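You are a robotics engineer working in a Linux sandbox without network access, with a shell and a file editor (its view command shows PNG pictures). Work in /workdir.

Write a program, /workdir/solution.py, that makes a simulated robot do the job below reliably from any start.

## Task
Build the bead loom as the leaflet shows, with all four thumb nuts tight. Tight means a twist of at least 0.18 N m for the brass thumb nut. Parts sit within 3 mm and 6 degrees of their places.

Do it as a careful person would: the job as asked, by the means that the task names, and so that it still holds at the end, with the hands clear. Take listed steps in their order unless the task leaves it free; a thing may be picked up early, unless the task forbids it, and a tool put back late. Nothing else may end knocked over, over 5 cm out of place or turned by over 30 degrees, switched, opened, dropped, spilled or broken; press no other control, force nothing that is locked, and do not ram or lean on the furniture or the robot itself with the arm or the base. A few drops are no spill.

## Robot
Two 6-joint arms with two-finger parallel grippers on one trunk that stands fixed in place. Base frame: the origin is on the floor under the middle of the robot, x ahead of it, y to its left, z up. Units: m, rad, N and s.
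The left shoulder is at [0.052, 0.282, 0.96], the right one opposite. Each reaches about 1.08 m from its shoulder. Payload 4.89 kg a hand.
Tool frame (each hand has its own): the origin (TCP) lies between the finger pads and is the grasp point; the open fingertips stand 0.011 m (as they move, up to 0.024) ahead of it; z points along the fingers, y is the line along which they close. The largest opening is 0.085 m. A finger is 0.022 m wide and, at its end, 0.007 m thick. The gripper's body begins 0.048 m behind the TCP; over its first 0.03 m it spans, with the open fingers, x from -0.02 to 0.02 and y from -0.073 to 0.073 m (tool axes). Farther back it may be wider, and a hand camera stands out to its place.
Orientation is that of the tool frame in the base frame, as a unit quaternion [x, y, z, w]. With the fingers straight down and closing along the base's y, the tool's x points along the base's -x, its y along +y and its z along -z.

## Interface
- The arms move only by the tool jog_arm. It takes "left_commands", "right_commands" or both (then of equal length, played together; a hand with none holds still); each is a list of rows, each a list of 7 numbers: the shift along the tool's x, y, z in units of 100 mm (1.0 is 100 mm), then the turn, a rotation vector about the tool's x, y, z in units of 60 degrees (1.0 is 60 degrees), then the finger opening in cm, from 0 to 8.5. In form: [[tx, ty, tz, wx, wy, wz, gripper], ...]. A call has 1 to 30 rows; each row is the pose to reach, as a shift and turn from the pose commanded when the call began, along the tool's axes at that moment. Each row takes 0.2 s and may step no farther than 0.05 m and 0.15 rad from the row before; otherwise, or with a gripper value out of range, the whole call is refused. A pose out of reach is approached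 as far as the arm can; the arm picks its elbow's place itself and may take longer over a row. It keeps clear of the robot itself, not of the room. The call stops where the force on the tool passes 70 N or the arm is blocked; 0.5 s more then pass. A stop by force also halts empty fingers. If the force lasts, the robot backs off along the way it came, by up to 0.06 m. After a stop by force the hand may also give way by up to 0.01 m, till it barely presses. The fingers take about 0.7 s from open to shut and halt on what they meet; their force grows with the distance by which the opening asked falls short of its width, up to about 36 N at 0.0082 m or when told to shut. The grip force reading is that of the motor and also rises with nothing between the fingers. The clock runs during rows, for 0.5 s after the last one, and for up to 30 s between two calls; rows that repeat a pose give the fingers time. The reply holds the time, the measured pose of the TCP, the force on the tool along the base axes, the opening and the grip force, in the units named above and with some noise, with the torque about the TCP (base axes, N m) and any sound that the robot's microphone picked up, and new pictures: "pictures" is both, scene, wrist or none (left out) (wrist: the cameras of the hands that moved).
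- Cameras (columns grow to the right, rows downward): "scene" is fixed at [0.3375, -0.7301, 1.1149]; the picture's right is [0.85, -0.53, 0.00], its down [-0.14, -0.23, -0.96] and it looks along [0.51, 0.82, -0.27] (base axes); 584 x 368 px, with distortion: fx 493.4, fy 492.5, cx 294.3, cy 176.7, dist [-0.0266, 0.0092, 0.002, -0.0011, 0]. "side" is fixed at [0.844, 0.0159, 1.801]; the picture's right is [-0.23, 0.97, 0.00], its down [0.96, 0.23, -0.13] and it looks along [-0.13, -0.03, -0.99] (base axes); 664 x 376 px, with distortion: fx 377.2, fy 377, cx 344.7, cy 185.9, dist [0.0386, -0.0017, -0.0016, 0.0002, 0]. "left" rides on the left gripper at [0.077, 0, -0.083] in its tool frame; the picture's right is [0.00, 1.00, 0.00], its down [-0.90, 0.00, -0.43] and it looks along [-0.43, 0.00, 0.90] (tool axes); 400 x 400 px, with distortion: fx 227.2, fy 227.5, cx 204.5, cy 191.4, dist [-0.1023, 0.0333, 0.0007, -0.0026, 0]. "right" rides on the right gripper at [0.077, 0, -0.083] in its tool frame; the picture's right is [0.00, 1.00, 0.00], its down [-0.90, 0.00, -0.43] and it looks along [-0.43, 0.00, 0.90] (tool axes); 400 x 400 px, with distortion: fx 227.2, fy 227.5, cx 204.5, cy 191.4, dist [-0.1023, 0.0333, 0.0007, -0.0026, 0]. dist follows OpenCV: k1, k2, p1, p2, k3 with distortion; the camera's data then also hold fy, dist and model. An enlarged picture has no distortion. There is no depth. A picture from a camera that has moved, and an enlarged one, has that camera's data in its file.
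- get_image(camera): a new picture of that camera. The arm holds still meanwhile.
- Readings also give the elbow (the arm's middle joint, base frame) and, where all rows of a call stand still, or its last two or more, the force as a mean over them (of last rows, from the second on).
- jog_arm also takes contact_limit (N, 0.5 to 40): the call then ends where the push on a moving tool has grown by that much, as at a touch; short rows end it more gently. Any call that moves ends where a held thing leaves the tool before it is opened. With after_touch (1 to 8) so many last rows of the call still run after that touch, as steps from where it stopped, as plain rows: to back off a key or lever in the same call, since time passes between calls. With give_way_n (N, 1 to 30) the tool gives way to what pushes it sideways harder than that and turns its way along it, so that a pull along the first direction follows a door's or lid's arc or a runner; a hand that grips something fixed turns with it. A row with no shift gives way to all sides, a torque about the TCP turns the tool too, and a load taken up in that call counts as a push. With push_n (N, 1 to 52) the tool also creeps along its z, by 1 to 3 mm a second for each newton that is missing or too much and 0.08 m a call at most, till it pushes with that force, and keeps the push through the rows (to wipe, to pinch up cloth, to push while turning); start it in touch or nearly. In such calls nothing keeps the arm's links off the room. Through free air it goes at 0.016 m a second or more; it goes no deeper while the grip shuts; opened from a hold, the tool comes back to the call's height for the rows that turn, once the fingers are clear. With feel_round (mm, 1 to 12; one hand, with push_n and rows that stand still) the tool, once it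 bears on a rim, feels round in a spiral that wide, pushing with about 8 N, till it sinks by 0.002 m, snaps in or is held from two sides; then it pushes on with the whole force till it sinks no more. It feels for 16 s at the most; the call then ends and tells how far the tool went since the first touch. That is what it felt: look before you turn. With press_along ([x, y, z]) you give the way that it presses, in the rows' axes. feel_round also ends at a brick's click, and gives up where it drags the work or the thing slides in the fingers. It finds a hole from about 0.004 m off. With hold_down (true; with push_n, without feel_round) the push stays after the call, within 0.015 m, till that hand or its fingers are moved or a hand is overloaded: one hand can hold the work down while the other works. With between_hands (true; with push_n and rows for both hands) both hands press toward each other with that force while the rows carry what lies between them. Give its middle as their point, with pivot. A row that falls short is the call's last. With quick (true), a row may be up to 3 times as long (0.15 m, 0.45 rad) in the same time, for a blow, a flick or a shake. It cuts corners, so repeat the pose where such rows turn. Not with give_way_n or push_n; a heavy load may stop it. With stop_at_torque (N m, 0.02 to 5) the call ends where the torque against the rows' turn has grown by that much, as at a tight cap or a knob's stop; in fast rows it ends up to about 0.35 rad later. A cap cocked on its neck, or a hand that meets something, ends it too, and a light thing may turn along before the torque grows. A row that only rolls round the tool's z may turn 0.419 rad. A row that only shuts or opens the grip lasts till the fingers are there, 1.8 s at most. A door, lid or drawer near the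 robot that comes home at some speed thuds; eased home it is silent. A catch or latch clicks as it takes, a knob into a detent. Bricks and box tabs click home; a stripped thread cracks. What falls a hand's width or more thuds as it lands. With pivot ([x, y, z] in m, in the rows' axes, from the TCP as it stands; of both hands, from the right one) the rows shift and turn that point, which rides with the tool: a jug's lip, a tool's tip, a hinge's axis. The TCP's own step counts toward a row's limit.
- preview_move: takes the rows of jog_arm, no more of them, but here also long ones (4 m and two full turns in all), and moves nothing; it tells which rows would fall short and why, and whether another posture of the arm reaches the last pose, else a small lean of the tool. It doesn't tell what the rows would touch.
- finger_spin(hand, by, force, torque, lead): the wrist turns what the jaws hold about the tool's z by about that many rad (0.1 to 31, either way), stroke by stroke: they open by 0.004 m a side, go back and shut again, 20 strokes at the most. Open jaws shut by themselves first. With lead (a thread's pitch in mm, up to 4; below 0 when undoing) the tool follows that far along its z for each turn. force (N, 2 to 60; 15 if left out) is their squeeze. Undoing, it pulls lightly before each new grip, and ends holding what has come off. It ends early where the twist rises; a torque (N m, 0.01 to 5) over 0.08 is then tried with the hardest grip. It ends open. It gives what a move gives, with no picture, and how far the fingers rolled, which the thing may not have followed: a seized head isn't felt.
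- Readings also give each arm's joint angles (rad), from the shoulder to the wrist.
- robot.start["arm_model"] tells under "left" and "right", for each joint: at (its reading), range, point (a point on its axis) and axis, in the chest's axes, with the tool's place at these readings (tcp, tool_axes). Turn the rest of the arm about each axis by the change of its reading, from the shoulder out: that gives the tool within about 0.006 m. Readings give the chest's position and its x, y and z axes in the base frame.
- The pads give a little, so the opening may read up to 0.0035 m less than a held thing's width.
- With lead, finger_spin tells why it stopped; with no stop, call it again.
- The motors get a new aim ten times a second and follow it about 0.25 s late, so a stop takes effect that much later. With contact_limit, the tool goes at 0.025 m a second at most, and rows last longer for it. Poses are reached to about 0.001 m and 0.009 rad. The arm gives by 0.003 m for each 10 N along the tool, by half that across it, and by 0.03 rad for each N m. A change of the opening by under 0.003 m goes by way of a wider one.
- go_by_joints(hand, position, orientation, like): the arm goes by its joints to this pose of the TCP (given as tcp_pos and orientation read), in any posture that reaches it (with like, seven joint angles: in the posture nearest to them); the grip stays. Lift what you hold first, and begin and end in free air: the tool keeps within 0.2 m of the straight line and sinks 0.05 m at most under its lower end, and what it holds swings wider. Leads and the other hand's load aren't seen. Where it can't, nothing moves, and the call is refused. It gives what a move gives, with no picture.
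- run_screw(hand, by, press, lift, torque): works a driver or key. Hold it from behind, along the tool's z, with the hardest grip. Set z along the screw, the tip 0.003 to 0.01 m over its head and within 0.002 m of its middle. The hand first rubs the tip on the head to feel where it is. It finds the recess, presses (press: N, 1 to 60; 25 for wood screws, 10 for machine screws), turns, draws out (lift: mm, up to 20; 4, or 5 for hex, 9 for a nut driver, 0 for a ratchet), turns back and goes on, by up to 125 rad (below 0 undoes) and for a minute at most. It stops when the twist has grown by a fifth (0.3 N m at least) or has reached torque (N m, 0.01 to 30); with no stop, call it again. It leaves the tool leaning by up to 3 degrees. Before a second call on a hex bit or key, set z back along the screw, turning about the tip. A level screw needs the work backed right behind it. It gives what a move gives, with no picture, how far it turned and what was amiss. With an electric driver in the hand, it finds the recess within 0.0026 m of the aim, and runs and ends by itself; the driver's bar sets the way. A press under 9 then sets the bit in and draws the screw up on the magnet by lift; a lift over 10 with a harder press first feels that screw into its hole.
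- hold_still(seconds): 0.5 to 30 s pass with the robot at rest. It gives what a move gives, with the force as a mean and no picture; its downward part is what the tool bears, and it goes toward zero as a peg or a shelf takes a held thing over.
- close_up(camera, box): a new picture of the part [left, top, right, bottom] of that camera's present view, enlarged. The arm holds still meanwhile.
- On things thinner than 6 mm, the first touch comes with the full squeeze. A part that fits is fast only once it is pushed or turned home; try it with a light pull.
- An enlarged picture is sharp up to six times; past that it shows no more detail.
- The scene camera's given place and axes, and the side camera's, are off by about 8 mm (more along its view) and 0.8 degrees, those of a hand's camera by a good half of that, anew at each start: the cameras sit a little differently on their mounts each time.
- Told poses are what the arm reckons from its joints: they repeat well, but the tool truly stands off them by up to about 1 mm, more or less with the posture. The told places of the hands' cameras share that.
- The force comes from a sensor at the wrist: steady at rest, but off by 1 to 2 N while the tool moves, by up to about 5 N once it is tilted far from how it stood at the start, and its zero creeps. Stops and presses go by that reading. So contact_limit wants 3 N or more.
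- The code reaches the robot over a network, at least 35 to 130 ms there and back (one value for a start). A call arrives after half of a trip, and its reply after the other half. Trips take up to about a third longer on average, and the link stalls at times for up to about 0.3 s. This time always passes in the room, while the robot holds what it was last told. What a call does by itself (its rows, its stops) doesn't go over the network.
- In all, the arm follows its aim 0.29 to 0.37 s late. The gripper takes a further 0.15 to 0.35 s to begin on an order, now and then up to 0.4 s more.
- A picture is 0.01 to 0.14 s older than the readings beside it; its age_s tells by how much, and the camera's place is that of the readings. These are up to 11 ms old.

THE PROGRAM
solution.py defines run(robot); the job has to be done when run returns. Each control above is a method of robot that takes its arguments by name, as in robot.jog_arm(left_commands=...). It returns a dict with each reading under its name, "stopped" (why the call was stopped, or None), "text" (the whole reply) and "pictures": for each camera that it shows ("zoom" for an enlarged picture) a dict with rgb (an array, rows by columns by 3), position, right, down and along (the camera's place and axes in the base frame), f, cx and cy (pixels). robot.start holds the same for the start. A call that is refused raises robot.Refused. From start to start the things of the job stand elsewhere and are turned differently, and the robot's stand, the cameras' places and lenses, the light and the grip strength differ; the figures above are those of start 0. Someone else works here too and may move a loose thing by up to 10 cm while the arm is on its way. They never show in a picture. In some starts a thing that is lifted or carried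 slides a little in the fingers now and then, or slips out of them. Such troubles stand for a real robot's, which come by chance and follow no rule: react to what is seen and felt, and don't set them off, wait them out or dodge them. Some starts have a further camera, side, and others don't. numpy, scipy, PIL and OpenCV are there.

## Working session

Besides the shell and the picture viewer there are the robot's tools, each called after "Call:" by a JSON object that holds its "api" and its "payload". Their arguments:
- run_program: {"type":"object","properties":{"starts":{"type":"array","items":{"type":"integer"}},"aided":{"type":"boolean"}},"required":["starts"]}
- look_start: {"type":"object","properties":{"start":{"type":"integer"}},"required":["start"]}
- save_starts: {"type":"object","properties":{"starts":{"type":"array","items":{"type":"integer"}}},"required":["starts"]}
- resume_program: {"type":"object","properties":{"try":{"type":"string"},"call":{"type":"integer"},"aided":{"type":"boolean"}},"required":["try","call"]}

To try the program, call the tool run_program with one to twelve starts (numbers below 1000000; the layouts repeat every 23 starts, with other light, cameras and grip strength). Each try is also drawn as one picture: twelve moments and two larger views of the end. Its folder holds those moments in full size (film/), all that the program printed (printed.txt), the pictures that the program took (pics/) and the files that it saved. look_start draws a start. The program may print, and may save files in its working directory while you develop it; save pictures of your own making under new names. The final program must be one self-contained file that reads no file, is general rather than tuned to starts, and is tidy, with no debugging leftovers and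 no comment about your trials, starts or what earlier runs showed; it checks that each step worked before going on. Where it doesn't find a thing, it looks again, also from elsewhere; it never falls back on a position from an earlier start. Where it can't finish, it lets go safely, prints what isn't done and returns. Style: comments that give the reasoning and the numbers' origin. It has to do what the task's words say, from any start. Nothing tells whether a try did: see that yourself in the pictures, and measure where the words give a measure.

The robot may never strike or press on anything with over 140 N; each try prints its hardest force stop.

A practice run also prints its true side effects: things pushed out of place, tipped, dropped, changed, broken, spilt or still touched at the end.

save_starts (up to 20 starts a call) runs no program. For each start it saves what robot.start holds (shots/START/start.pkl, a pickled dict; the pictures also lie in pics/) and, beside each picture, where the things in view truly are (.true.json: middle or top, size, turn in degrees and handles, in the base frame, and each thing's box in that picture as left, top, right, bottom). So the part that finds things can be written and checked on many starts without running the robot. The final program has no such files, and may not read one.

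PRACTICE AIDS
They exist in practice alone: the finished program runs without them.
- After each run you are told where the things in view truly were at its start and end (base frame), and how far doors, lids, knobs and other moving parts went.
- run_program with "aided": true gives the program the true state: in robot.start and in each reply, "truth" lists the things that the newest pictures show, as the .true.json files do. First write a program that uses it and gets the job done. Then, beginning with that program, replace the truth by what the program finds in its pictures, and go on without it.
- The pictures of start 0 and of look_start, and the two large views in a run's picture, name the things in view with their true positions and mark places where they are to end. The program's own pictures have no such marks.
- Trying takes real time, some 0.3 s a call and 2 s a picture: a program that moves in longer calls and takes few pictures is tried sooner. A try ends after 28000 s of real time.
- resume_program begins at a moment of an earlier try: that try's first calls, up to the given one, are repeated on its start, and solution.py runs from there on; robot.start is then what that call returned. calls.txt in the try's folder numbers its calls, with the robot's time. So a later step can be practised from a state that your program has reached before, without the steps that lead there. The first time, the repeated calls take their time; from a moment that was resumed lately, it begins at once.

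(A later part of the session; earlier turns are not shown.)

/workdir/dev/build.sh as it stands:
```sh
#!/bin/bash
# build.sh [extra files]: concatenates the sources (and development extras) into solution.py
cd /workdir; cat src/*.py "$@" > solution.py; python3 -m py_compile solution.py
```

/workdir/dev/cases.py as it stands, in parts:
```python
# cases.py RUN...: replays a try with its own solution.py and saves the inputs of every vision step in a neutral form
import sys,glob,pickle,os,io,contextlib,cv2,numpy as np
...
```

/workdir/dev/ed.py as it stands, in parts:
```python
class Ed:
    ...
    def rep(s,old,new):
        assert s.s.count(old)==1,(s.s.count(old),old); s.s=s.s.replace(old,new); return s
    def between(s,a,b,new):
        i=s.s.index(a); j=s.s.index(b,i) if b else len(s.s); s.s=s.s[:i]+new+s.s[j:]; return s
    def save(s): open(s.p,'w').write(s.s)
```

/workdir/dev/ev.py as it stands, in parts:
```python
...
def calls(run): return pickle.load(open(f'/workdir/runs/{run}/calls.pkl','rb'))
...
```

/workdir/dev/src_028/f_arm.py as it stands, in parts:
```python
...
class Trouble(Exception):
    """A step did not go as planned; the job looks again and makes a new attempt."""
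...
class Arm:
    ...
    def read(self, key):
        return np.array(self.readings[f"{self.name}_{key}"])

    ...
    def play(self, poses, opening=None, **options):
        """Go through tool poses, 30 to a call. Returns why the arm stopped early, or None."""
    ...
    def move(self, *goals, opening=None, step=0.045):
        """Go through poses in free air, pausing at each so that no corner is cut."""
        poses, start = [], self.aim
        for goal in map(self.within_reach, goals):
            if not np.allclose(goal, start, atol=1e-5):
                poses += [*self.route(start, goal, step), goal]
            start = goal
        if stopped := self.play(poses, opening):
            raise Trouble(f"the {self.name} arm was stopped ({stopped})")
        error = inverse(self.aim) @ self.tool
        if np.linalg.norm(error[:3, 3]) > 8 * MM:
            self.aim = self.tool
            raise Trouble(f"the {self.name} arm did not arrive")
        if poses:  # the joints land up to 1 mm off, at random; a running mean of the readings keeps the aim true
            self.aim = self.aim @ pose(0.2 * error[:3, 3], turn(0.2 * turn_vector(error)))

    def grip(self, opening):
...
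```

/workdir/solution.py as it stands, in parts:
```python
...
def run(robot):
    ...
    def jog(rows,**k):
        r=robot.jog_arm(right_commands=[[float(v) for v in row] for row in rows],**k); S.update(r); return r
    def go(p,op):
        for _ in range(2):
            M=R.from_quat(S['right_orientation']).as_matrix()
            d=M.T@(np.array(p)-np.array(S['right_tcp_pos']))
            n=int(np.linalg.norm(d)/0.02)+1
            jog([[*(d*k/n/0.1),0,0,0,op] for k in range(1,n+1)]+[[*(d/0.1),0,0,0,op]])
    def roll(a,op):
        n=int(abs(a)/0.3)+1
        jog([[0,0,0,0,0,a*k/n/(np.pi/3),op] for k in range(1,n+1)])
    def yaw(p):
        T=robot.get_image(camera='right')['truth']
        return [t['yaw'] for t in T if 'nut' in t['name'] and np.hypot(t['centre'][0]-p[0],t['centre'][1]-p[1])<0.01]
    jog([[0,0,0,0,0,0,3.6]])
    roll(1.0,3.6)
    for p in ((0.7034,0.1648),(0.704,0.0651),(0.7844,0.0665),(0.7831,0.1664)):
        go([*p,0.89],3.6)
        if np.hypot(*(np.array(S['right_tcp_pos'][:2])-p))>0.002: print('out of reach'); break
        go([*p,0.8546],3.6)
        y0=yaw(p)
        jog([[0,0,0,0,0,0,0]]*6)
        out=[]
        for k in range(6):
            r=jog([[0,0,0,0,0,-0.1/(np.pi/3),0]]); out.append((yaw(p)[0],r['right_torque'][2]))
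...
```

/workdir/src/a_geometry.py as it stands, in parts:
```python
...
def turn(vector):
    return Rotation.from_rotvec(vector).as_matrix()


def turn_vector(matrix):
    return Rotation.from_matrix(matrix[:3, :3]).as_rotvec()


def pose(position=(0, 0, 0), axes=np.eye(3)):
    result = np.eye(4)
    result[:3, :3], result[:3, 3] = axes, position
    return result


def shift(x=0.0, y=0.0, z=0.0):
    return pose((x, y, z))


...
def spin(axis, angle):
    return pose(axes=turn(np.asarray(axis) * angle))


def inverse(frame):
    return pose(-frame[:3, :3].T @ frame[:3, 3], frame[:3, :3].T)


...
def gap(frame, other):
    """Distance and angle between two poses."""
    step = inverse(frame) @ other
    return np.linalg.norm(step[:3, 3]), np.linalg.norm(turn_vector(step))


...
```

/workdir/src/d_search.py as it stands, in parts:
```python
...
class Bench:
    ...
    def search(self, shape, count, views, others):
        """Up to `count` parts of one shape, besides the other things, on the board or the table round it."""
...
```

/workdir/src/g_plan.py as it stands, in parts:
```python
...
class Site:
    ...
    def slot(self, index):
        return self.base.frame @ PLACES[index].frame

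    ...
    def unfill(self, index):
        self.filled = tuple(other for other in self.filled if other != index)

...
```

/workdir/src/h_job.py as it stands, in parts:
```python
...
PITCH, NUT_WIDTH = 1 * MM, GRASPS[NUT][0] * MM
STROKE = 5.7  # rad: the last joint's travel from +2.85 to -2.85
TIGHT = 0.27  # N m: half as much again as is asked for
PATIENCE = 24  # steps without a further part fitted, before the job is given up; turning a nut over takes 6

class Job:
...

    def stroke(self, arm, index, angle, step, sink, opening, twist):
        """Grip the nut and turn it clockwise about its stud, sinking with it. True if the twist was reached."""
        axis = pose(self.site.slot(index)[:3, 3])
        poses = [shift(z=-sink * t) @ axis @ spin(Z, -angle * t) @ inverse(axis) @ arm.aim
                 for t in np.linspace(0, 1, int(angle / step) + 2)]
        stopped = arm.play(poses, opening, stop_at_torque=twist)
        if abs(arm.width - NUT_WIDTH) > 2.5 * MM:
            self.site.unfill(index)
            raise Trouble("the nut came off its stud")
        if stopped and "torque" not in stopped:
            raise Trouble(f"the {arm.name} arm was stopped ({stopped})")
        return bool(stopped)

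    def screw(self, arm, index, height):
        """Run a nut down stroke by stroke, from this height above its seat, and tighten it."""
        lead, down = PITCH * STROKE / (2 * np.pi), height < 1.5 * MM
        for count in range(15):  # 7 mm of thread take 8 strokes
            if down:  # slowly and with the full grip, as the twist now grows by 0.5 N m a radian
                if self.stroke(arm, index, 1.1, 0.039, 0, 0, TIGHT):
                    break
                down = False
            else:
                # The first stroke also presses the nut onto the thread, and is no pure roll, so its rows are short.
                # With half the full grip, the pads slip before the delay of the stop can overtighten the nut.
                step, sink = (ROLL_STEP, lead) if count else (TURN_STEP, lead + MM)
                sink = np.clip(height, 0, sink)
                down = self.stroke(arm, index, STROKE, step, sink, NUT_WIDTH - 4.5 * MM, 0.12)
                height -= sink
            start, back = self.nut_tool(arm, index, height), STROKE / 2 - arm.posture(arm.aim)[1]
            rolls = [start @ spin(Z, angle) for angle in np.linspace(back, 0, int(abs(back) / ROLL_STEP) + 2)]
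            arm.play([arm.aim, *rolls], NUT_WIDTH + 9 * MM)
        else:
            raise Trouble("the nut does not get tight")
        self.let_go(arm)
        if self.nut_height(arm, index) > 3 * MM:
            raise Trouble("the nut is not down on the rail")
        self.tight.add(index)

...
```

```bash
cd /workdir && python3 - <<'EOF'
s=open('solution.py').read()
a=s.index("    for p in ((0.7034")
s=s[:a]+'''    for p in ((0.7034,0.1648),(0.704,0.0651)):
        go([*p,0.89],3.6)
        go([*p,0.8546],3.6)
        y0=yaw(p); z0=S['right_torque'][2]
        r=jog([[0,0,0,0,0,0,0]]*6)
        out=[]
        print('grip',r['right_grip_force'],'zero',z0,r['right_torque'][2],y0)
        for k in range(12):
            r=jog([[0,0,0,0,0,0.06/(np.pi/3),0]]); snd=[v for a,v in r.items() if 'sound' in a and v]
            T=robot.get_image(camera='right')['truth']
            out.append((yaw(p)[0],r['right_torque'][2],[t['yaw'] for t in T if 'base' in t['name']][0],*snd))
        print('   tighten',*out)
        jog([[0,0,0,0,0,0,3.6]]*4)
        print(yaw(p))
        go([*p,0.89],3.6)
'''
open('solution.py','w').write(s)
EOF
```

```text
(no output)
```

Call:
{"api": "resume_program", "payload": {"try": "029_start60", "call": 381, "aided": true}}

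```text
start 60: the program ran to its end; ended at 937 s after 94 calls; force stops 0; side effects: none; picture: runs/033_start60/film.png
truly, at the start (base frame, m): bead loom base middle [0.875, 0.125, 0.792], turned -90.0 degrees; teal bead dish middle [0.726, 0.016, 0.759], turned -132.0 degrees; notched loom side middle [0.81, 0.315, 0.775], turned 0.0 degrees; loom cap rail middle [0.81, -0.065, 0.762], turned 0.0 degrees; warp roller middle [0.885, 0.434, 0.766], turned -90.0 degrees; coil bar middle [0.885, -0.181, 0.766], turned -90.0 degrees; notched loom side middle [0.81, 0.37, 0.775], turned 0.0 degrees; loom cap rail middle [0.81, -0.115, 0.762], turned 0.0 degrees; warp roller middle [0.75, 0.434, 0.766], turned -90.0 degrees; coil bar middle [0.75, -0.181, 0.766], turned -90.0 degrees; brass thumb nut middle [0.635, 0.108, 0.749], turned 60.0 degrees; brass thumb nut middle [0.711, 0.109, 0.757], turned -62.0 degrees; brass thumb nut middle [0.792, -0.267, 0.747], turned 107.0 degrees; brass thumb nut middle [0.678, 0.254, 0.757], turned -179.0 degrees; blue bead board middle [0.81, 0.125, 0.753], turned -90.0 degrees
truly, at the end (base frame, m): bead loom base middle [0.743, 0.115, 0.792], turned -90.0 degrees; teal bead dish middle [0.743, 0.116, 0.776], turned -90.0 degrees; notched loom side middle [0.783, 0.115, 0.792], turned -90.0 degrees; loom cap rail middle [0.703, 0.115, 0.821], turned 90.0 degrees; warp roller middle [0.743, 0.004, 0.791], turned -90.0 degrees; coil bar middle [0.744, 0.036, 0.811], turned -90.0 degrees; notched loom side middle [0.704, 0.115, 0.792], turned -90.0 degrees; loom cap rail middle [0.783, 0.115, 0.821], turned 90.0 degrees; warp roller middle [0.743, 0.228, 0.791], turned -90.0 degrees; coil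 bar middle [0.744, 0.196, 0.811], turned -90.0 degrees; brass thumb nut middle [0.783, 0.165, 0.833], turned -108.0 degrees; brass thumb nut middle [0.703, 0.065, 0.833], turned 63.0 degrees; brass thumb nut middle [0.703, 0.165, 0.833], turned -142.0 degrees; brass thumb nut middle [0.783, 0.065, 0.833], turned -50.0 degrees; blue bead board middle [0.81, 0.125, 0.753], turned -90.0 degrees; bead loom leaflet middle [1.09, 0.104, 0.873], turned -89.0 degrees
grip 36.0 zero -0.01 -0.03 [-131.0]
   tighten (-131.0, 0.25, -90.0) (-133.0, 0.27, -90.0) (-136.0, 0.32, -90.0) (-138.0, 0.41, -90.0) (-140.0, 0.42, -90.0) (-141.0, 0.33, -90.0) (-141.0, 0.28, -90.0) (-141.0, 0.25, -90.0) (-142.0, 0.2, -90.0) (-142.0, 0.13, -90.0) (-142.0, 0.09, -90.0) (-142.0, 0.12, -90.0)
[-142.0]
grip 35.9 zero 0.0 0.05 [76.0]
   tighten (74.0, 0.19, -90.0) (70.0, 0.24, -90.0) (67.0, 0.31, -90.0) (66.0, 0.29, -90.0) (66.0, 0.24, -90.0) (66.0, 0.23, -90.0) (65.0, 0.18, -90.0) (65.0, 0.12, -90.0) (65.0, 0.06, -90.0) (65.0, 0.19, -90.0) (65.0, 0.32, -90.0) (63.0, 0.39, -90.0)
[63.0]
```

```bash
cd /workdir && cp -r src dev/src_033 && cd dev && python3 - <<'EOF'
from ed import Ed
e=Ed('h_job.py')
e.rep('''TIGHT = 0.27  # N m: half as much again as is asked for
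''','''TIGHT, AMPLE = 0.19, 0.3  # N m: what is asked for plus the sensor's noise, and what is aimed at
''')
e.between('''    def stroke(self, arm, index, angle''','''            start, back = self.nut_tool''','''    def stroke(self, arm, index, angle, step, sink, opening, **options):
        """Grip the nut and turn it clockwise about its stud, sinking with it. True if a twist ended the stroke."""
        axis = pose(self.site.slot(index)[:3, 3])
        poses = [shift(z=-sink * t) @ axis @ spin(Z, -angle * t) @ inverse(axis) @ arm.aim
                 for t in np.linspace(0, 1, int(angle / step) + 2)]
        stopped = arm.play(poses, opening, **options)
        if abs(arm.width - NUT_WIDTH) > 2.5 * MM:
            self.site.unfill(index)
            raise Trouble("the nut came off its stud")
        if stopped and "torque" not in stopped:
            raise Trouble(f"the {arm.name} arm was stopped ({stopped})")
        return bool(stopped)

    def tighten(self, arm, index):
        """Turn a nut on in small steps with the full grip, and read the twist after each. True if it is tight.

        A stop by torque would not do, as the hand then comes back a little and the nut with it. A weak grip slips
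        over the knurl before the twist is ample, and gives its best once in 7 steps, from one rib to the next.
        """
        zero, twists = arm.read("torque")[2], [0]
        while twists[-1] < AMPLE and len(twists) < 22:
            self.stroke(arm, index, 0.08, TURN_STEP, 0, 0)  # on a seated nut, a step adds up to 0.1 N m
            twists.append(arm.read("torque")[2] - zero)
        return twists[-1] >= AMPLE or max(twists[:-7]) > TIGHT

    def screw(self, arm, index, height):
        """Run a nut down stroke by stroke, from this height above its seat, and tighten it."""
        lead, down = PITCH * STROKE / (2 * np.pi), height < 1.5 * MM
        for count in range(15):  # 7 mm of thread take 8 strokes
            if down:
                if self.tighten(arm, index):
                    break
                down = False
            else:
                # The first stroke also presses the nut onto the thread, and is no pure roll, so its rows are short.
                # With half the full grip, the pads slip before the delay of the stop can overtighten the nut.
                step, sink = (ROLL_STEP, lead) if count else (TURN_STEP, lead + MM)
                sink = np.clip(height, 0, sink)
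                down = self.stroke(arm, index, STROKE, step, sink, NUT_WIDTH - 4.5 * MM, stop_at_torque=0.12)
                height -= sink
''')
e.save()
EOF
cd ..; sed -n 410,470p src/h_job.py; cat dev/ed.py; python3 - <<'EOF'
import pickle,glob
for f in sorted(glob.glob('/workdir/runs/0[12]*/calls.pkl')):
    try: c=pickle.load(open(f,'rb'))
    except Exception as e: continue
    print(f.split('/')[-2], max([max(r['left_grip_force'],r['right_grip_force']) for n,k,r in c if isinstance(r,dict) and 'left_grip_force' in r and 'right_grip_force' in r]), end='; ')
EOF
```

```text
            site.unfill(index)
            raise Trouble("there is no nut on the stud")
        return height

    def stroke(self, arm, index, angle, step, sink, opening, **options):
        """Grip the nut and turn it clockwise about its stud, sinking with it. True if a twist ended the stroke."""
        axis = pose(self.site.slot(index)[:3, 3])
        poses = [shift(z=-sink * t) @ axis @ spin(Z, -angle * t) @ inverse(axis) @ arm.aim
                 for t in np.linspace(0, 1, int(angle / step) + 2)]
        stopped = arm.play(poses, opening, **options)
        if abs(arm.width - NUT_WIDTH) > 2.5 * MM:
            self.site.unfill(index)
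            raise Trouble("the nut came off its stud")
        if stopped and "torque" not in stopped:
            raise Trouble(f"the {arm.name} arm was stopped ({stopped})")
        return bool(stopped)

    def tighten(self, arm, index):
        """Turn a nut on in small steps with the full grip, and read the twist after each. True if it is tight.

        A stop by torque would not do, as the hand then comes back a little and the nut with it. A weak grip slips
        over the knurl before the twist is ample, and gives its best once in 7 steps, from one rib to the next.
        """
        zero, twists = arm.read("torque")[2], [0]
        while twists[-1] < AMPLE and len(twists) < 22:
            self.stroke(arm, index, 0.08, TURN_STEP, 0, 0)  # on a seated nut, a step adds up to 0.1 N m
            twists.append(arm.read("torque")[2] - zero)
        return twists[-1] >= AMPLE or max(twists[:-7]) > TIGHT

    def screw(self, arm, index, height):
        """Run a nut down stroke by stroke, from this height above its seat, and tighten it."""
        lead, down = PITCH * STROKE / (2 * np.pi), height < 1.5 * MM
        for count in range(15):  # 7 mm of thread take 8 strokes
            if down:
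                if self.tighten(arm, index):
                    break
                down = False
            else:
                # The first stroke also presses the nut onto the thread, and is no pure roll, so its rows are short.
                # With half the full grip, the pads slip before the delay of the stop can overtighten the nut.
                step, sink = (ROLL_STEP, lead) if count else (TURN_STEP, lead + MM)
                sink = np.clip(height, 0, sink)
                down = self.stroke(arm, index, STROKE, step, sink, NUT_WIDTH - 4.5 * MM, stop_at_torque=0.12)
                height -= sink
            start, back = self.nut_tool(arm, index, height), STROKE / 2 - arm.posture(arm.aim)[1]
            rolls = [start @ spin(Z, angle) for angle in np.linspace(back, 0, int(abs(back) / ROLL_STEP) + 2)]
            arm.play([arm.aim, *rolls], NUT_WIDTH + 9 * MM)
        else:
            raise Trouble("the nut does not get tight")
        self.let_go(arm)
        if self.nut_height(arm, index) > 3 * MM:
            raise Trouble("the nut is not down on the rail")
        self.tight.add(index)

    # ------------------------------------------------------------ the steps
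    def step(self):
        """Do the next thing that the leaflet calls for, or what has to be done to make it possible."""
        site = self.site
        for index in site.filled:
            if PLACES[index].shape is NUT and index not in self.tight:
                return self.resume_nut(index)
class Ed:
    def __init__(s,p): s.p='/workdir/src/'+p; s.s=open(s.p).read()
    def rep(s,old,new):
        assert s.s.count(old)==1,(s.s.count(old),old); s.s=s.s.replace(old,new); return s
    def between(s,a,b,new):
        i=s.s.index(a); j=s.s.index(b,i) if b else len(s.s); s.s=s.s[:i]+new+s.s[j:]; return s
    def save(s): open(s.p,'w').write(s.s)
014_start18 0.1; 014_start2 0.1; 014_start3 0.1; 014_start6 0.1; 015_start18 34.1; 015_start2 28.4; 015_start3 42.6; 015_start6 21.3; 016_start13 36.7; 016_start3 42.9; 016_start7 42.6; 016_start9 43.4; 017_start0 36.3; 017_start11 40.5; 017_start12 42.7; 017_start17 36.5; 017_start2 28.9; 017_start5 42.5; 018_start0 36.6; 018_start1 40.5; 018_start4 22.5; 019_start10 42.2; 019_start6 21.3; 019_start8 23.6; 020_start6 21.6; 021_start8 23.4; 022_start10 42.1; 023_start14 22.6; 023_start15 32.9; 023_start16 27.5; 023_start18 34.5; 024_start14 22.2; 025_start14 22.3; 026_start15 32.4; 027_start16 27.4; 028_start15 32.4; 029_start60 36.5; 029_start61 45.4; 029_start62 22.6; 029_start64 32.5; 029_start65 43.6; 
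```

```bash
cd /workdir && dev/build.sh dev/x_dev.py
```

```text
(no output)
```

Call:
{"api": "run_program", "payload": {"starts": [59,55,53,49,58,52], "aided": true}}

```text
start 59: the program ran to its end; ended at 1268 s after 550 calls; force stops 0; side effects: none; picture: runs/034_start59/film.png
truly, at the start (base frame, m): bead loom base middle [0.906, 0.138, 0.792], turned 92.0 degrees; teal bead dish middle [0.785, 0.2, 0.759], turned -90.0 degrees; notched loom side middle [0.698, 0.353, 0.775], turned 96.0 degrees; loom cap rail middle [0.86, -0.065, 0.762], turned 0.0 degrees; warp roller middle [0.935, 0.434, 0.766], turned -90.0 degrees; coil bar middle [0.935, -0.181, 0.766], turned -90.0 degrees; notched loom side middle [0.98, 0.515, 0.748], turned 174.0 degrees; loom cap rail middle [0.86, -0.115, 0.762], turned 0.0 degrees; warp roller middle [0.8, 0.434, 0.766], turned -90.0 degrees; coil bar middle [0.8, -0.181, 0.766], turned -90.0 degrees; brass thumb nut middle [0.707, 0.032, 0.757], turned 159.0 degrees; brass thumb nut middle [0.938, -0.253, 0.747], turned 164.0 degrees; brass thumb nut middle [0.771, 0.317, 0.757], turned 96.0 degrees; brass thumb nut middle [0.754, 0.091, 0.757], turned -126.0 degrees
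truly, at the end (base frame, m): bead loom base middle [0.756, 0.103, 0.792], turned 91.0 degrees; teal bead dish middle [0.755, 0.103, 0.776], turned -89.0 degrees; notched loom side middle [0.796, 0.103, 0.792], turned 90.0 degrees; loom cap rail middle [0.716, 0.103, 0.821], turned 91.0 degrees; warp roller middle [0.757, -0.009, 0.791], turned -89.0 degrees; coil bar middle [0.755, 0.184, 0.811], turned -90.0 degrees; notched loom side middle [0.716, 0.103, 0.792], turned 91.0 degrees; loom cap rail middle [0.796, 0.103, 0.821], turned 91.0 degrees; warp roller middle [0.755, 0.215, 0.791], turned -90.0 degrees; coil bar middle [0.756, 0.024, 0.811], turned -90.0 degrees; brass thumb nut middle [0.796, 0.054, 0.833], turned -58.0 degrees; brass thumb nut middle [0.715, 0.153, 0.833], turned -112.0 degrees; brass thumb nut middle [0.716, 0.053, 0.833], turned -138.0 degrees; brass thumb nut middle [0.795, 0.154, 0.833], turned 114.0 degrees
Trouble: the dish is not where it was expected.
Trouble: the left arm was stopped (stopped in row 9 (left hand): the held thing left the tool; the commanded pose is now the measured one).
Trouble: the right arm was stopped (stopped in row 3 (right hand): the held thing left the tool; the commanded pose is now the measured one).
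Trouble: the right arm was stopped (stopped in row 10 (right hand): the held thing left the tool; the commanded pose is now the measured one).
Trouble: the left arm did not arrive.
The loom is built and all four nuts are tight.
t 1267.5 calls 551 cpu 136

start 55: the program ran to its end; ended at 1068 s after 453 calls; force stops 0; side effects: none; picture: runs/034_start55/film.png
truly, at the start (base frame, m): bead loom base middle [0.925, 0.075, 0.792], turned -90.0 degrees; teal bead dish middle [0.734, 0.177, 0.759], turned 35.0 degrees; notched loom side middle [0.86, 0.265, 0.775], turned 0.0 degrees; loom cap rail middle [0.86, -0.115, 0.762], turned 0.0 degrees; warp roller middle [0.935, 0.384, 0.766], turned -90.0 degrees; coil bar middle [0.935, -0.231, 0.766], turned -90.0 degrees; notched loom side middle [0.781, 0.466, 0.748], turned -180.0 degrees; loom cap rail middle [0.86, -0.165, 0.762], turned 0.0 degrees; warp roller middle [0.8, 0.384, 0.766], turned -90.0 degrees; coil bar middle [0.8, -0.231, 0.766], turned -90.0 degrees; brass thumb nut middle [0.874, 0.339, 0.757], turned 111.0 degrees; brass thumb nut middle [0.686, -0.093, 0.751], turned -98.0 degrees; brass thumb nut middle [0.701, -0.25, 0.757], turned -162.0 degrees; brass thumb nut middle [0.707, -0.004, 0.757], turned -115.0 degrees; blue bead board middle [0.86, 0.075, 0.753], turned -90.0 degrees
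truly, at the end (base frame, m): bead loom base middle [0.776, 0.065, 0.792], turned -91.0 degrees; teal bead dish middle [0.776, 0.065, 0.776], turned -91.0 degrees; notched loom side middle [0.816, 0.064, 0.792], turned -91.0 degrees; loom cap rail middle [0.736, 0.066, 0.821], turned 89.0 degrees; warp roller middle [0.775, -0.046, 0.791], turned -91.0 degrees; coil bar middle [0.775, -0.014, 0.811], turned -91.0 degrees; notched loom side middle [0.736, 0.066, 0.792], turned 89.0 degrees; loom cap rail middle [0.816, 0.064, 0.821], turned 89.0 degrees; warp roller middle [0.777, 0.178, 0.791], turned -91.0 degrees; coil bar middle [0.777, 0.145, 0.811], turned -91.0 degrees; brass thumb nut middle [0.817, 0.114, 0.833], turned -124.0 degrees; brass thumb nut middle [0.737, 0.116, 0.833], turned 64.0 degrees; brass thumb nut middle [0.735, 0.016, 0.833], turned 3.0 degrees; brass thumb nut middle [0.815, 0.014, 0.833], turned -119.0 degrees
Trouble: the dish is not where it was expected.
Trouble: the left arm did not arrive.
Trouble: the left arm did not arrive.
The loom is built and all four nuts are tight.
t 1068.0 calls 454 cpu 79

start 53: the program ran to its end; ended at 902 s after 412 calls; force stops 0; side effects: none; picture: runs/034_start53/film.png
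truly, at the start (base frame, m): bead loom base middle [0.925, 0.025, 0.792], turned -90.0 degrees; teal bead dish middle [0.791, 0.117, 0.759], turned 151.0 degrees; notched loom side middle [0.86, 0.215, 0.775], turned 0.0 degrees; loom cap rail middle [0.86, -0.165, 0.762], turned 0.0 degrees; warp roller middle [0.935, 0.334, 0.766], turned -90.0 degrees; coil bar middle [0.935, -0.281, 0.766], turned -90.0 degrees; notched loom side middle [0.86, 0.27, 0.775], turned 0.0 degrees; loom cap rail middle [0.86, -0.215, 0.762], turned 0.0 degrees; warp roller middle [0.8, 0.334, 0.766], turned -90.0 degrees; coil bar middle [0.8, -0.281, 0.766], turned -90.0 degrees; brass thumb nut middle [0.688, 0.11, 0.752], turned 64.0 degrees; brass thumb nut middle [0.733, 0.038, 0.757], turned -80.0 degrees; brass thumb nut middle [0.687, -0.223, 0.752], turned -98.0 degrees; brass thumb nut middle [0.68, 0.19, 0.747], turned 92.0 degrees; blue bead board middle [0.86, 0.025, 0.753], turned -90.0 degrees
truly, at the end (base frame, m): bead loom base middle [0.814, 0.003, 0.792], turned -91.0 degrees; teal bead dish middle [0.814, 0.002, 0.776], turned 89.0 degrees; notched loom side middle [0.775, 0.004, 0.792], turned -91.0 degrees; loom cap rail middle [0.775, 0.004, 0.821], turned 90.0 degrees; warp roller middle [0.813, -0.109, 0.791], turned -91.0 degrees; coil bar middle [0.814, -0.077, 0.811], turned -91.0 degrees; notched loom side middle [0.854, 0.003, 0.792], turned -90.0 degrees; loom cap rail middle [0.854, 0.003, 0.821], turned 90.0 degrees; warp roller middle [0.815, 0.115, 0.791], turned -91.0 degrees; coil bar middle [0.815, 0.083, 0.811], turned -91.0 degrees; brass thumb nut middle [0.773, -0.046, 0.833], turned 162.0 degrees; brass thumb nut middle [0.853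, -0.048, 0.833], turned 71.0 degrees; brass thumb nut middle [0.775, 0.054, 0.833], turned 79.0 degrees; brass thumb nut middle [0.855, 0.052, 0.833], turned -134.0 degrees
The loom is built and all four nuts are tight.
t 901.6 calls 413 cpu 43

start 49: the program ran to its end; ended at 764 s after 346 calls; force stops 0; side effects: none; picture: runs/034_start49/film.png
truly, at the start (base frame, m): bead loom base middle [0.875, 0.025, 0.792], turned -90.0 degrees; teal bead dish middle [0.677, 0.081, 0.759], turned 168.0 degrees; notched loom side middle [0.81, 0.215, 0.775], turned 0.0 degrees; loom cap rail middle [0.81, -0.165, 0.762], turned 0.0 degrees; warp roller middle [0.885, 0.334, 0.766], turned -90.0 degrees; coil bar middle [0.885, -0.281, 0.766], turned -90.0 degrees; notched loom side middle [0.81, 0.27, 0.775], turned 0.0 degrees; loom cap rail middle [0.81, -0.215, 0.762], turned 0.0 degrees; warp roller middle [0.75, 0.334, 0.766], turned -90.0 degrees; coil bar middle [0.75, -0.281, 0.766], turned -90.0 degrees; brass thumb nut middle [0.619, -0.039, 0.747], turned 55.0 degrees; brass thumb nut middle [0.766, 0.154, 0.757], turned 133.0 degrees; brass thumb nut middle [0.623, -0.159, 0.747], turned -83.0 degrees; brass thumb nut middle [0.613, -0.11, 0.747], turned 49.0 degrees; blue bead board middle [0.81, 0.025, 0.753], turned -90.0 degrees
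truly, at the end (base frame, m): bead loom base middle [0.804, 0.015, 0.792], turned -90.0 degrees; teal bead dish middle [0.804, 0.015, 0.776], turned 90.0 degrees; notched loom side middle [0.764, 0.015, 0.792], turned -90.0 degrees; loom cap rail middle [0.764, 0.016, 0.821], turned 90.0 degrees; warp roller middle [0.804, 0.127, 0.791], turned -90.0 degrees; coil bar middle [0.804, -0.065, 0.811], turned -90.0 degrees; notched loom side middle [0.844, 0.015, 0.792], turned -90.0 degrees; loom cap rail middle [0.844, 0.016, 0.821], turned 90.0 degrees; warp roller middle [0.805, -0.097, 0.791], turned -90.0 degrees; coil bar middle [0.804, 0.094, 0.811], turned -90.0 degrees; brass thumb nut middle [0.844, -0.035, 0.833], turned -167.0 degrees; brass thumb nut middle [0.764, 0.065, 0.833], turned -114.0 degrees; brass thumb nut middle [0.764, -0.035, 0.833], turned 68.0 degrees; brass thumb nut middle [0.844, 0.065, 0.833], turned -153.0 degrees
The loom is built and all four nuts are tight.
t 763.7 calls 347 cpu 33

start 58: the program ran to its end; ended at 1104 s after 490 calls; force stops 0; side effects: none; picture: runs/034_start58/film.png
truly, at the start (base frame, m): bead loom base middle [0.925, 0.025, 0.792], turned -90.0 degrees; teal bead dish middle [0.806, 0.038, 0.759], turned -67.0 degrees; notched loom side middle [0.86, 0.215, 0.775], turned 0.0 degrees; loom cap rail middle [0.86, -0.165, 0.762], turned 0.0 degrees; warp roller middle [0.935, 0.334, 0.766], turned -90.0 degrees; coil bar middle [0.935, -0.281, 0.766], turned -90.0 degrees; notched loom side middle [0.945, 0.425, 0.748], turned 179.0 degrees; loom cap rail middle [0.86, -0.215, 0.762], turned 0.0 degrees; warp roller middle [0.8, 0.334, 0.766], turned -90.0 degrees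; coil bar middle [0.8, -0.281, 0.766], turned -90.0 degrees; brass thumb nut middle [0.682, -0.247, 0.749], turned 83.0 degrees; brass thumb nut middle [0.836, -0.088, 0.757], turned -27.0 degrees; brass thumb nut middle [0.678, 0.028, 0.747], turned -176.0 degrees; brass thumb nut middle [0.686, 0.187, 0.751], turned -117.0 degrees
truly, at the end (base frame, m): bead loom base middle [0.802, 0.015, 0.792], turned -90.0 degrees; teal bead dish middle [0.802, 0.016, 0.776], turned -90.0 degrees; notched loom side middle [0.842, 0.015, 0.792], turned -90.0 degrees; loom cap rail middle [0.762, 0.016, 0.821], turned 90.0 degrees; warp roller middle [0.802, -0.097, 0.791], turned -91.0 degrees; coil bar middle [0.802, -0.065, 0.811], turned -90.0 degrees; notched loom side middle [0.762, 0.015, 0.792], turned 90.0 degrees; loom cap rail middle [0.842, 0.015, 0.821], turned 90.0 degrees; warp roller middle [0.802, 0.128, 0.791], turned -90.0 degrees; coil bar middle [0.803, 0.095, 0.811], turned -91.0 degrees; brass thumb nut middle [0.763, 0.065, 0.833], turned -145.0 degrees; brass thumb nut middle [0.842, -0.035, 0.833], turned 105.0 degrees; brass thumb nut middle [0.843, 0.065, 0.833], turned -68.0 degrees; brass thumb nut middle [0.762, -0.035, 0.833], turned -7.0 degrees
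Trouble: the right arm did not arrive.
Trouble: the nut has tilted in the fingers.
Trouble: the nut has tilted in the fingers.
Trouble: the left arm did not arrive.
The loom is built and all four nuts are tight.
t 1104.0 calls 491 cpu 62

start 52: the program ran to its end; ended at 1191 s after 558 calls; force stops 0; side effects: none; picture: runs/034_start52/film.png
truly, at the start (base frame, m): bead loom base middle [0.875, 0.075, 0.792], turned -90.0 degrees; teal bead dish middle [0.751, 0.082, 0.759], turned 87.0 degrees; notched loom side middle [0.81, 0.265, 0.775], turned 0.0 degrees; loom cap rail middle [0.81, -0.115, 0.762], turned 0.0 degrees; warp roller middle [0.885, 0.384, 0.766], turned -90.0 degrees; coil bar middle [0.885, -0.231, 0.766], turned -90.0 degrees; notched loom side middle [0.81, 0.32, 0.775], turned 0.0 degrees; loom cap rail middle [0.81, -0.165, 0.762], turned 0.0 degrees; warp roller middle [0.75, 0.384, 0.766], turned -90.0 degrees; coil bar middle [0.75, -0.231, 0.766], turned -90.0 degrees; brass thumb nut middle [0.662, 0.042, 0.757], turned 22.0 degrees; brass thumb nut middle [0.768, -0.032, 0.757], turned 97.0 degrees; brass thumb nut middle [0.628, -0.083, 0.747], turned -165.0 degrees; brass thumb nut middle [0.668, 0.18, 0.757], turned -20.0 degrees; blue bead board middle [0.81, 0.075, 0.753], turned -90.0 degrees
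truly, at the end (base frame, m): bead loom base middle [0.775, 0.066, 0.792], turned -88.0 degrees; teal bead dish middle [0.775, 0.066, 0.776], turned 92.0 degrees; notched loom side middle [0.815, 0.067, 0.792], turned -88.0 degrees; loom cap rail middle [0.735, 0.065, 0.821], turned 92.0 degrees; warp roller middle [0.779, -0.046, 0.791], turned -88.0 degrees; coil bar middle [0.773, 0.145, 0.811], turned -88.0 degrees; notched loom side middle [0.735, 0.065, 0.792], turned -88.0 degrees; loom cap rail middle [0.815, 0.067, 0.821], turned 92.0 degrees; warp roller middle [0.773, 0.178, 0.791], turned -88.0 degrees; coil bar middle [0.777, -0.014, 0.811], turned -88.0 degrees; brass thumb nut middle [0.813, 0.117, 0.833], turned 110.0 degrees; brass thumb nut middle [0.736, 0.015, 0.833], turned -137.0 degrees; brass thumb nut middle [0.733, 0.115, 0.833], turned -29.0 degrees; brass thumb nut middle [0.816, 0.017, 0.833], turned 108.0 degrees
Trouble: the left arm was stopped (stopped in row 8 (left hand): the held thing left the tool; the commanded pose is now the measured one).
Trouble: the nut is not where it was expected.
Trouble: the right arm was stopped (stopped in row 7 (right hand): the held thing left the tool; the commanded pose is now the measured one).
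Trouble: the left arm was stopped (stopped in row 8 (left hand): the held thing left the tool; the commanded pose is now the measured one).
Trouble: the left arm was stopped (stopped in row 7 (left hand): the held thing left the tool; the commanded pose is now the measured one).
Trouble: the nut has tilted in the fingers.
Trouble: the right arm did not arrive.
The loom is built and all four nuts are tight.
t 1190.8 calls 559 cpu 95
```

```bash
cd /workdir && grep -l SOUND runs/034_*/log.txt; grep -h -o "SOUND.*" runs/034_*/log.txt | sort | uniq -c; python3 - <<'EOF'
import re,glob
for f in sorted(glob.glob('/workdir/runs/034_*/log.txt')):
    print(f.split('/')[-2])
    on=False; seq=[]
    for l in open(f):
        if '> screw' in l: on=True; seq=[]
        if on and ' 2rows  ' in l:
            w=float(re.search(r' w ([\d.]+)',l).group(1))
            if w<28: seq.append(re.search(r'Tz (\S+)',l).group(1)[:-1])
        if on and '> nut_height' in l: on=False; print('   ',' '.join(seq))
EOF
```

```text
034_start49
    0.25 0.22 0.22 0.21 0.17 0.15 0.29 0.40
    0.13 0.16 0.25 0.34
    0.18 0.19 0.34
    0.08 0.07 0.15 0.19 0.14 0.19 0.24 0.27
034_start52
    0.20 0.15 0.09 0.05 0.20 0.25 0.29 0.33
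    0.22 0.14 0.09 -0.02 0.15 0.23 0.31
    0.06 0.01 0.09 0.10 0.13 0.16 0.19 0.24 0.25 0.33
    0.04 0.07 0.08 0.11 0.16 0.22 0.27 0.31
034_start53
    0.18 0.18 0.14 0.10 0.08 0.22 0.26 0.27 0.22 0.19 0.15 0.09 0.06 0.20 0.27 0.20 0.20 0.15 0.10 0.10 0.21
    0.18 0.13 0.12 0.06 0.20 0.24 0.29 0.22 0.18 0.14 0.11 0.07 0.22 0.28 0.20 0.19 0.15 0.12 0.11 0.21 0.23
    0.09 0.10 0.16 0.20 0.28 0.32
    0.21 0.24 0.20 0.18 0.10 0.05 0.17 0.29 0.26 0.21 0.16 0.13 0.05 0.17 0.30
034_start55
    0.24 0.30 0.34
    0.20 0.15 0.12 0.23 0.31 0.32
    0.18 0.20 0.24 0.28 0.36
    0.30 0.25 0.18 0.13 0.20 0.35
034_start58
    0.28 0.31
    0.26 0.30
    0.20 0.26 0.31
    0.05 0.09 0.12 0.17 0.26 0.24 0.15 0.22 0.32
034_start59
    0.07 0.12 0.14 0.13 0.09 0.17 0.19 0.26 0.27 0.32
    0.19 0.16 0.10 0.09 0.20 0.28
    0.06 0.13 0.16 0.21 0.26 0.29 0.33
    0.17 0.12 0.06 0.14 0.21 0.33
```

```bash
cd /workdir && for s in 59 55 58 52; do echo == $s; grep -B7 "!! the .* arm did not arrive" runs/034_start$s/log.txt | cut -c1-190 | awk '!seen[$0]++' | head -24; done
```

```text
== 59
      #400 t=883.2 L 1rows  [796.2  53.4 878.7] F [-0.4  0.2 -0.3] Tz -0.020 w 0.0 j 2.10 
      #401 t=885.8 L 9rows  [796.2  53.2 874.2] F [-0.4  0.   0.5] Tz 0.010 w 0.0 j 2.89 
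      #402 t=888.6 L 11rows {'contact_limit': 4} [796.4  53.  863.2] F [0.1 0.  1.1] Tz 0.020 w 0.0 j 2.88 STOP stopped in row 11 (left hand): the force on the tool changed by as muc
      #403 t=889.7 L 2rows  [796.2  53.4 871. ] F [-0.2 -0.1 -0.4] Tz -0.010 w 0.0 j 2.88 
    < nut_height = -0.0003 
> fetch [left nut@[720.  384.5 756.7] yaw -1.5 tilt 0.0 s=0.92 err [-0.  -0.5 -0.3] true yaw -12.0 tilt 0 cost 0.00 lean 0.00]
  #404 t=895.5 L 25rows  [711.8 383.1 805.4] F [-0.1 -0.4  0.3] Tz 0.010 w 42.3 j 0.11 
  !! the left arm did not arrive
== 55
      #267 t=604.7 L 1rows  [814.2  14.4 879.9] F [-0.6  0.1 -1.4] Tz 0.000 w 0.0 j 2.67 
      #268 t=606.3 L 4rows  [816.   15.  875.7] F [-0.8  0.1 -0.5] Tz 0.030 w 0.0 j 2.89 
      #269 t=609.2 L 11rows {'contact_limit': 4} [815.   14.4 863.3] F [-1.3  0.2  0.4] Tz 0.030 w 0.0 j 2.88 STOP stopped in row 11 (left hand): the force on the tool changed by as muc
      #270 t=610.4 L 2rows  [815.1  14.5 870.9] F [ 0.   0.2 -1.6] Tz 0.010 w 0.0 j 2.88 
    < nut_height = -0.0010 
> fetch [left nut@[873.4 338.  757.5] yaw 7.3 tilt 0.0 s=0.89 err [-0.6 -1.   0.5] true yaw 111.0 tilt 0 cost 0.00 lean 0.00]
  #271 t=617.5 L 28rows  [864.1 339.1 806.7] F [-0.6  0.1 -0.4] Tz 0.040 w 41.7 j 0.09 
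  !! the left arm did not arrive
--
      #331 t=762.5 L 1rows  [817.1 114.4 879.8] F [-1.  -0.2 -0.5] Tz 0.000 w 0.0 j 2.46 
      #332 t=764.5 L 6rows  [817.6 115.1 875.1] F [-1.1  0.4 -0.3] Tz 0.030 w 0.0 j 2.91 
      #333 t=767.3 L 11rows {'contact_limit': 4} [818.1 115.  863.5] F [-1.3  0.4  0.6] Tz 0.040 w 0.0 j 2.90 STOP stopped in row 11 (left hand): the force on the tool changed by as muc
      #334 t=768.5 L 2rows  [817.9 115.  871.4] F [-0.4  0.2 -0.9] Tz 0.000 w 0.0 j 2.90 
    < nut_height = -0.0008 
> fetch [right nut@[ 700.9 -250.8  757.5] yaw -7.6 tilt 0.0 s=0.86 err [-0.1 -0.8  0.5] true yaw -162.0 tilt 0 cost 0.00 lean 0.00]
  #335 t=774.3 L 25rows  [ 447.5  404.8 1009.2] F [-0.9  0.7 -0.5] Tz 0.020 w 0.0 j -0.27 
== 58
      #237 t=510.3 R 1rows  [842.6 -35.8 879. ] F [-0.2  0.1 -0.4] Tz -0.010 w 0.0 j -2.78 
      #238 t=511.8 R 3rows  [843.8 -36.3 874.4] F [ 0.  -0.1 -0.6] Tz 0.000 w 0.0 j -2.92 
      #239 t=514.8 R 11rows {'contact_limit': 4} [843.6 -36.3 862.6] F [ 0.2 -0.1  0.6] Tz 0.000 w 0.0 j -2.91 STOP stopped in row 11 (right hand): the force on the tool changed by as mu
      #240 t=515.9 R 2rows  [843.3 -36.4 870.5] F [-0.2  0.  -0.5] Tz -0.010 w 0.0 j -2.91 
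    < nut_height = -0.0008 
> fetch [left nut@[677.3  28.3 746.6] yaw 1.4 tilt 0.0 s=0.79 err [-0.7  0.3 -0.4] true yaw -176.0 tilt 0 cost 0.00 lean 0.00]
  #241 t=522.7 R 30rows  [ 478.1 -437.3 1011.8] F [ 0.3  0.4 -0.2] Tz 0.000 w 0.0 j -0.41 
  !! the right arm did not arrive
--
      #484 t=1091.0 L 8rows  [762.5  66.1 874.5] F [-1.1  0.1  0.2] Tz 0.000 w 0.0 j 2.90 
      #485 t=1093.8 L 11rows {'contact_limit': 4} [762.5  66.  863.8] F [-1.2  0.2  0.8] Tz -0.010 w 0.0 j 2.89 STOP stopped in row 11 (left hand): the force on the tool changed by as muc
      #486 t=1094.9 L 2rows  [762.4  66.2 872. ] F [-1.2  0.3 -0.3] Tz 0.000 w 0.0 j 2.89 
    < nut_height = 0.0004 
> free_hands
  #487 t=1096.1 L 2rows  [762.5  66.3 896.7] F [-0.9  0.4 -0.9] Tz -0.010 w 0.0 j 2.89 
  #488 t=1101.7 L 24rows  [ 450.3  410.7 1009.7] F [-0.8  0.   0. ] Tz -0.020 w 0.0 j -0.30 
  !! the left arm did not arrive
== 52
      #552 t=1178.3 R 11rows {'contact_limit': 4} [733.6 114.3 863.6] F [-0.1  0.2  1.5] Tz 0.010 w 0.0 j -2.92 STOP stopped in row 11 (right hand): the force on the tool changed by as mu
      #553 t=1179.5 R 2rows  [733.7 114.  872.2] F [0.4 0.4 0. ] Tz -0.010 w 0.0 j -2.92 
    < nut_height = -0.0012 
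> free_hands
  #554 t=1180.6 R 2rows  [733.4 114.  896.5] F [ 0.6 -0.2  0.1] Tz 0.000 w 0.0 j -2.92 
  #555 t=1187.3 R 30rows  [ 486.4 -416.4 1007.4] F [ 0.5  0.4 -0.3] Tz 0.000 w 0.0 j -0.43 
  #556 t=1188.5 R 2rows  [ 480.6 -430.  1010.6] F [ 0.6 -0.2  0.7] Tz 0.000 w 0.0 j -0.39 
  !! the right arm did not arrive
```

```bash
cd /workdir/dev && python3 - <<'EOF'
from ed import Ed
Ed('f_arm.py').rep('''        if poses:  # the joints land up to 1 mm off, at random; a running mean of the readings keeps the aim true
            self.aim = self.aim @ pose(0.2 * error[:3, 3], turn(0.2 * turn_vector(error)))
''','''        if gap(self.aim, self.tool)[1] > 0.02:  # after a stop, the aim was read off a hand that was not yet at rest
            self.aim = self.tool
        elif poses:  # the joints land up to 1 mm off, at random; a running mean of the readings keeps the aim true
            self.aim = self.aim @ pose(0.2 * error[:3, 3], turn(0.2 * turn_vector(error)))
''').save()
EOF
cd ..; grep -n "def gap" -A5 src/a_geometry.py; grep -B22 "!! the nut has tilted" runs/034_start58/log.txt | cut -c1-200 | awk '!seen[$0]++' | head -60
```

```text
78:def gap(frame, other):
79-    """Distance and angle between two poses."""
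80-    step = inverse(frame) @ other
81-    return np.linalg.norm(step[:3, 3]), np.linalg.norm(turn_vector(step))
82-
83-
    nut@[677.5  28.2 746.6] yaw 6.3 tilt 0.0 s=0.84 err [-0.5  0.2 -0.4] true yaw -176.0 tilt 0
    nut@[ 679.6 -248.4  746.6] yaw -6.9 tilt 0.0 s=0.74 err [-2.4 -1.4 -1.4] true yaw 83.0 tilt 13
> fetch [left nut@[677.5  28.2 746.6] yaw 6.3 tilt 0.0 s=0.84 err [-0.5  0.2 -0.4] true yaw -176.0 tilt 0 cost 0.00 lean 0.00]
  #265 t=567.0 R 15rows  [ 460.3 -420.2 1009.2] F [ 0.2  0.1 -0.5] Tz 0.000 w 0.0 j -0.34 
  #266 t=571.5 L 19rows  [677.4  27.8 795.4] F [-0.7  0.2  0.5] Tz 0.020 w 41.6 j 0.49 
  > sight left nut@[677.5  28.2 746.6] yaw 6.3 tilt 0.0 s=0.84 err [-0.5  0.2 -0.4] true yaw -176.0 tilt 0
    #267 t=None close_up {'camera': 'left', 'box': [146, 149, 262, 264]}
  < sight = T[678.3  29.2 746.6]/-101.7/0.0 err [ 0.3  1.2 -0.4] true yaw -176.0 tilt 0
  #268 t=573.1 L 2rows  [678.5  29.4 780.7] F [-0.7  0.   0.2] Tz -0.010 w 41.6 j 0.48 
  > take [left nut@[678.3  29.2 746.6] yaw -101.7 tilt 0.0 s=0.84 err [ 0.3  1.2 -0.4] true yaw -176.0 tilt 0 cost 0.00 lean 0.00] T[678.3  29.2 768.1]/-173.7/0.0
    #269 t=574.7 L 4rows {'contact_limit': 4} [678.1  29.3 768. ] F [-0.7  0.   0.2] Tz 0.000 w 41.6 j 0.49 
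    #270 t=576.7 L 1rows  [678.1  29.3 768.1] F [-0.8  0.1  1. ] Tz -0.010 w 26.0 j 0.49 
  #271 t=578.1 L 3rows  [678.2  29.4 780.2] F [-0.5 -0.4 -0.2] Tz -0.010 w 26.0 j 0.49 
< fetch = True 
> start_nut [left nut@[678.3  29.2 746.6] yaw -101.7 tilt 0.0 s=0.84 err [  0.3   1.2 -12.4] true yaw -177.0 tilt 1 cost 0.00 lean 0.00] 10
  #272 t=584.4 L 28rows  [843.6  64.5 889. ] F [-0.7  0.1 -0.3] Tz 0.010 w 26.0 j 2.85 
  > align left T[ 50. -40.  83.]/0.0/0.0
    #273 t=None get_image {'camera': 'left'}
    #274 t=None close_up {'camera': 'left', 'box': [135, 163, 272, 299]}
    > see_held left . = nut@[842.9  65.1 866.7] yaw 147.8 tilt 3.6 s=0.83 err [-1.1  2.1 -1.3] true yaw -35.0 tilt 1 
    > refit_loom . . = 0.8679 base@[803.   16.  749.6] yaw 89.5 tilt 0.0 s=0.76 err [-1.   1.  -0.4] true yaw -91.0 tilt 0
  < align = T[843.   65.7 855. ]/-32.1/3.7 
  !! the nut has tilted in the fingers
--
      #403 t=None close_up {'camera': 'right', 'box': [159, 110, 243, 193]}
    < sight = T[ 717.6 -254.4  756.6]/-11.9/0.0 err [-0.4 -0.4 -0.4] true yaw 84.0 tilt 0
> fetch [right nut@[ 717.6 -254.4  756.6] yaw -11.9 tilt 0.0 s=0.74 err [-0.4 -0.4 -0.4] true yaw 84.0 tilt 0 cost 0.00 lean 0.00]
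  #404 t=906.2 R 10rows  [ 717.4 -254.3  805.4] F [-0.3  0.1 -1. ] Tz 0.010 w 42.4 j -0.01 
  > sight right nut@[ 717.6 -254.4  756.6] yaw -11.9 tilt 0.0 s=0.74 err [-0.4 -0.4 -0.4] true yaw 84.0 tilt 0
    #405 t=None close_up {'camera': 'right', 'box': [144, 148, 255, 259]}
  < sight = T[ 717.7 -254.3  756.6]/-9.0/0.0 err [-0.3 -0.3 -0.4] true yaw 84.0 tilt 0
  #406 t=907.6 R 2rows  [ 717.8 -254.3  790.2] F [-0.2  0.3 -0.2] Tz 0.000 w 42.4 j -0.01 
  > take [right nut@[ 717.7 -254.3  756.6] yaw -9.0 tilt 0.0 s=0.74 err [-0.3 -0.3 -0.4] true yaw 84.0 tilt 0 cost 0.00 lean 0.00] T[ 717.7 -254.3  778.1]/-176.9/0.0
    #407 t=909.1 R 4rows {'contact_limit': 4} [ 717.8 -254.3  778.2] F [-0.5 -0.1 -0.6] Tz 0.000 w 42.4 j -0.01 
    #408 t=911.1 R 1rows  [ 717.8 -254.3  778.1] F [-0.1  0.2 -0.6] Tz 0.000 w 25.6 j -0.01 
  #409 t=912.5 R 3rows  [ 717.8 -254.2  789.9] F [-0.1 -0.4 -1.8] Tz -0.010 w 25.6 j -0.01 
> start_nut [right nut@[ 717.7 -254.3  756.6] yaw -9.0 tilt 0.0 s=0.74 err [ -0.3  -0.3 -12.4] true yaw 84.0 tilt 1 cost 0.00 lean 0.00] 12
  #410 t=919.3 R 30rows  [759.2  41.8 887.7] F [-0.1 -0.2 -1.9] Tz -0.010 w 25.6 j -2.62 
  #411 t=920.9 R 4rows  [762.1  67.2 889.1] F [ 0.   0.  -1.2] Tz 0.000 w 25.6 j -2.85 
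  > align right T[50. 40. 83.]/0.0/0.0
    #412 t=None get_image {'camera': 'right'}
    #413 t=None close_up {'camera': 'right', 'box': [134, 161, 264, 292]}
    > see_held right . = nut@[762.2  67.2 868.5] yaw -170.3 tilt 3.6 s=0.91 err [ 0.2 -0.8 -0.5] true yaw -90.0 tilt 1 
    > refit_loom . . = 0.7340 base@[802.5  15.  749.6] yaw 89.4 tilt 0.0 s=0.75 err [-0.5  0.  -0.4] true yaw -91.0 tilt 0
  < align = T[761.6  65.3 853.2]/9.2/3.6 
```

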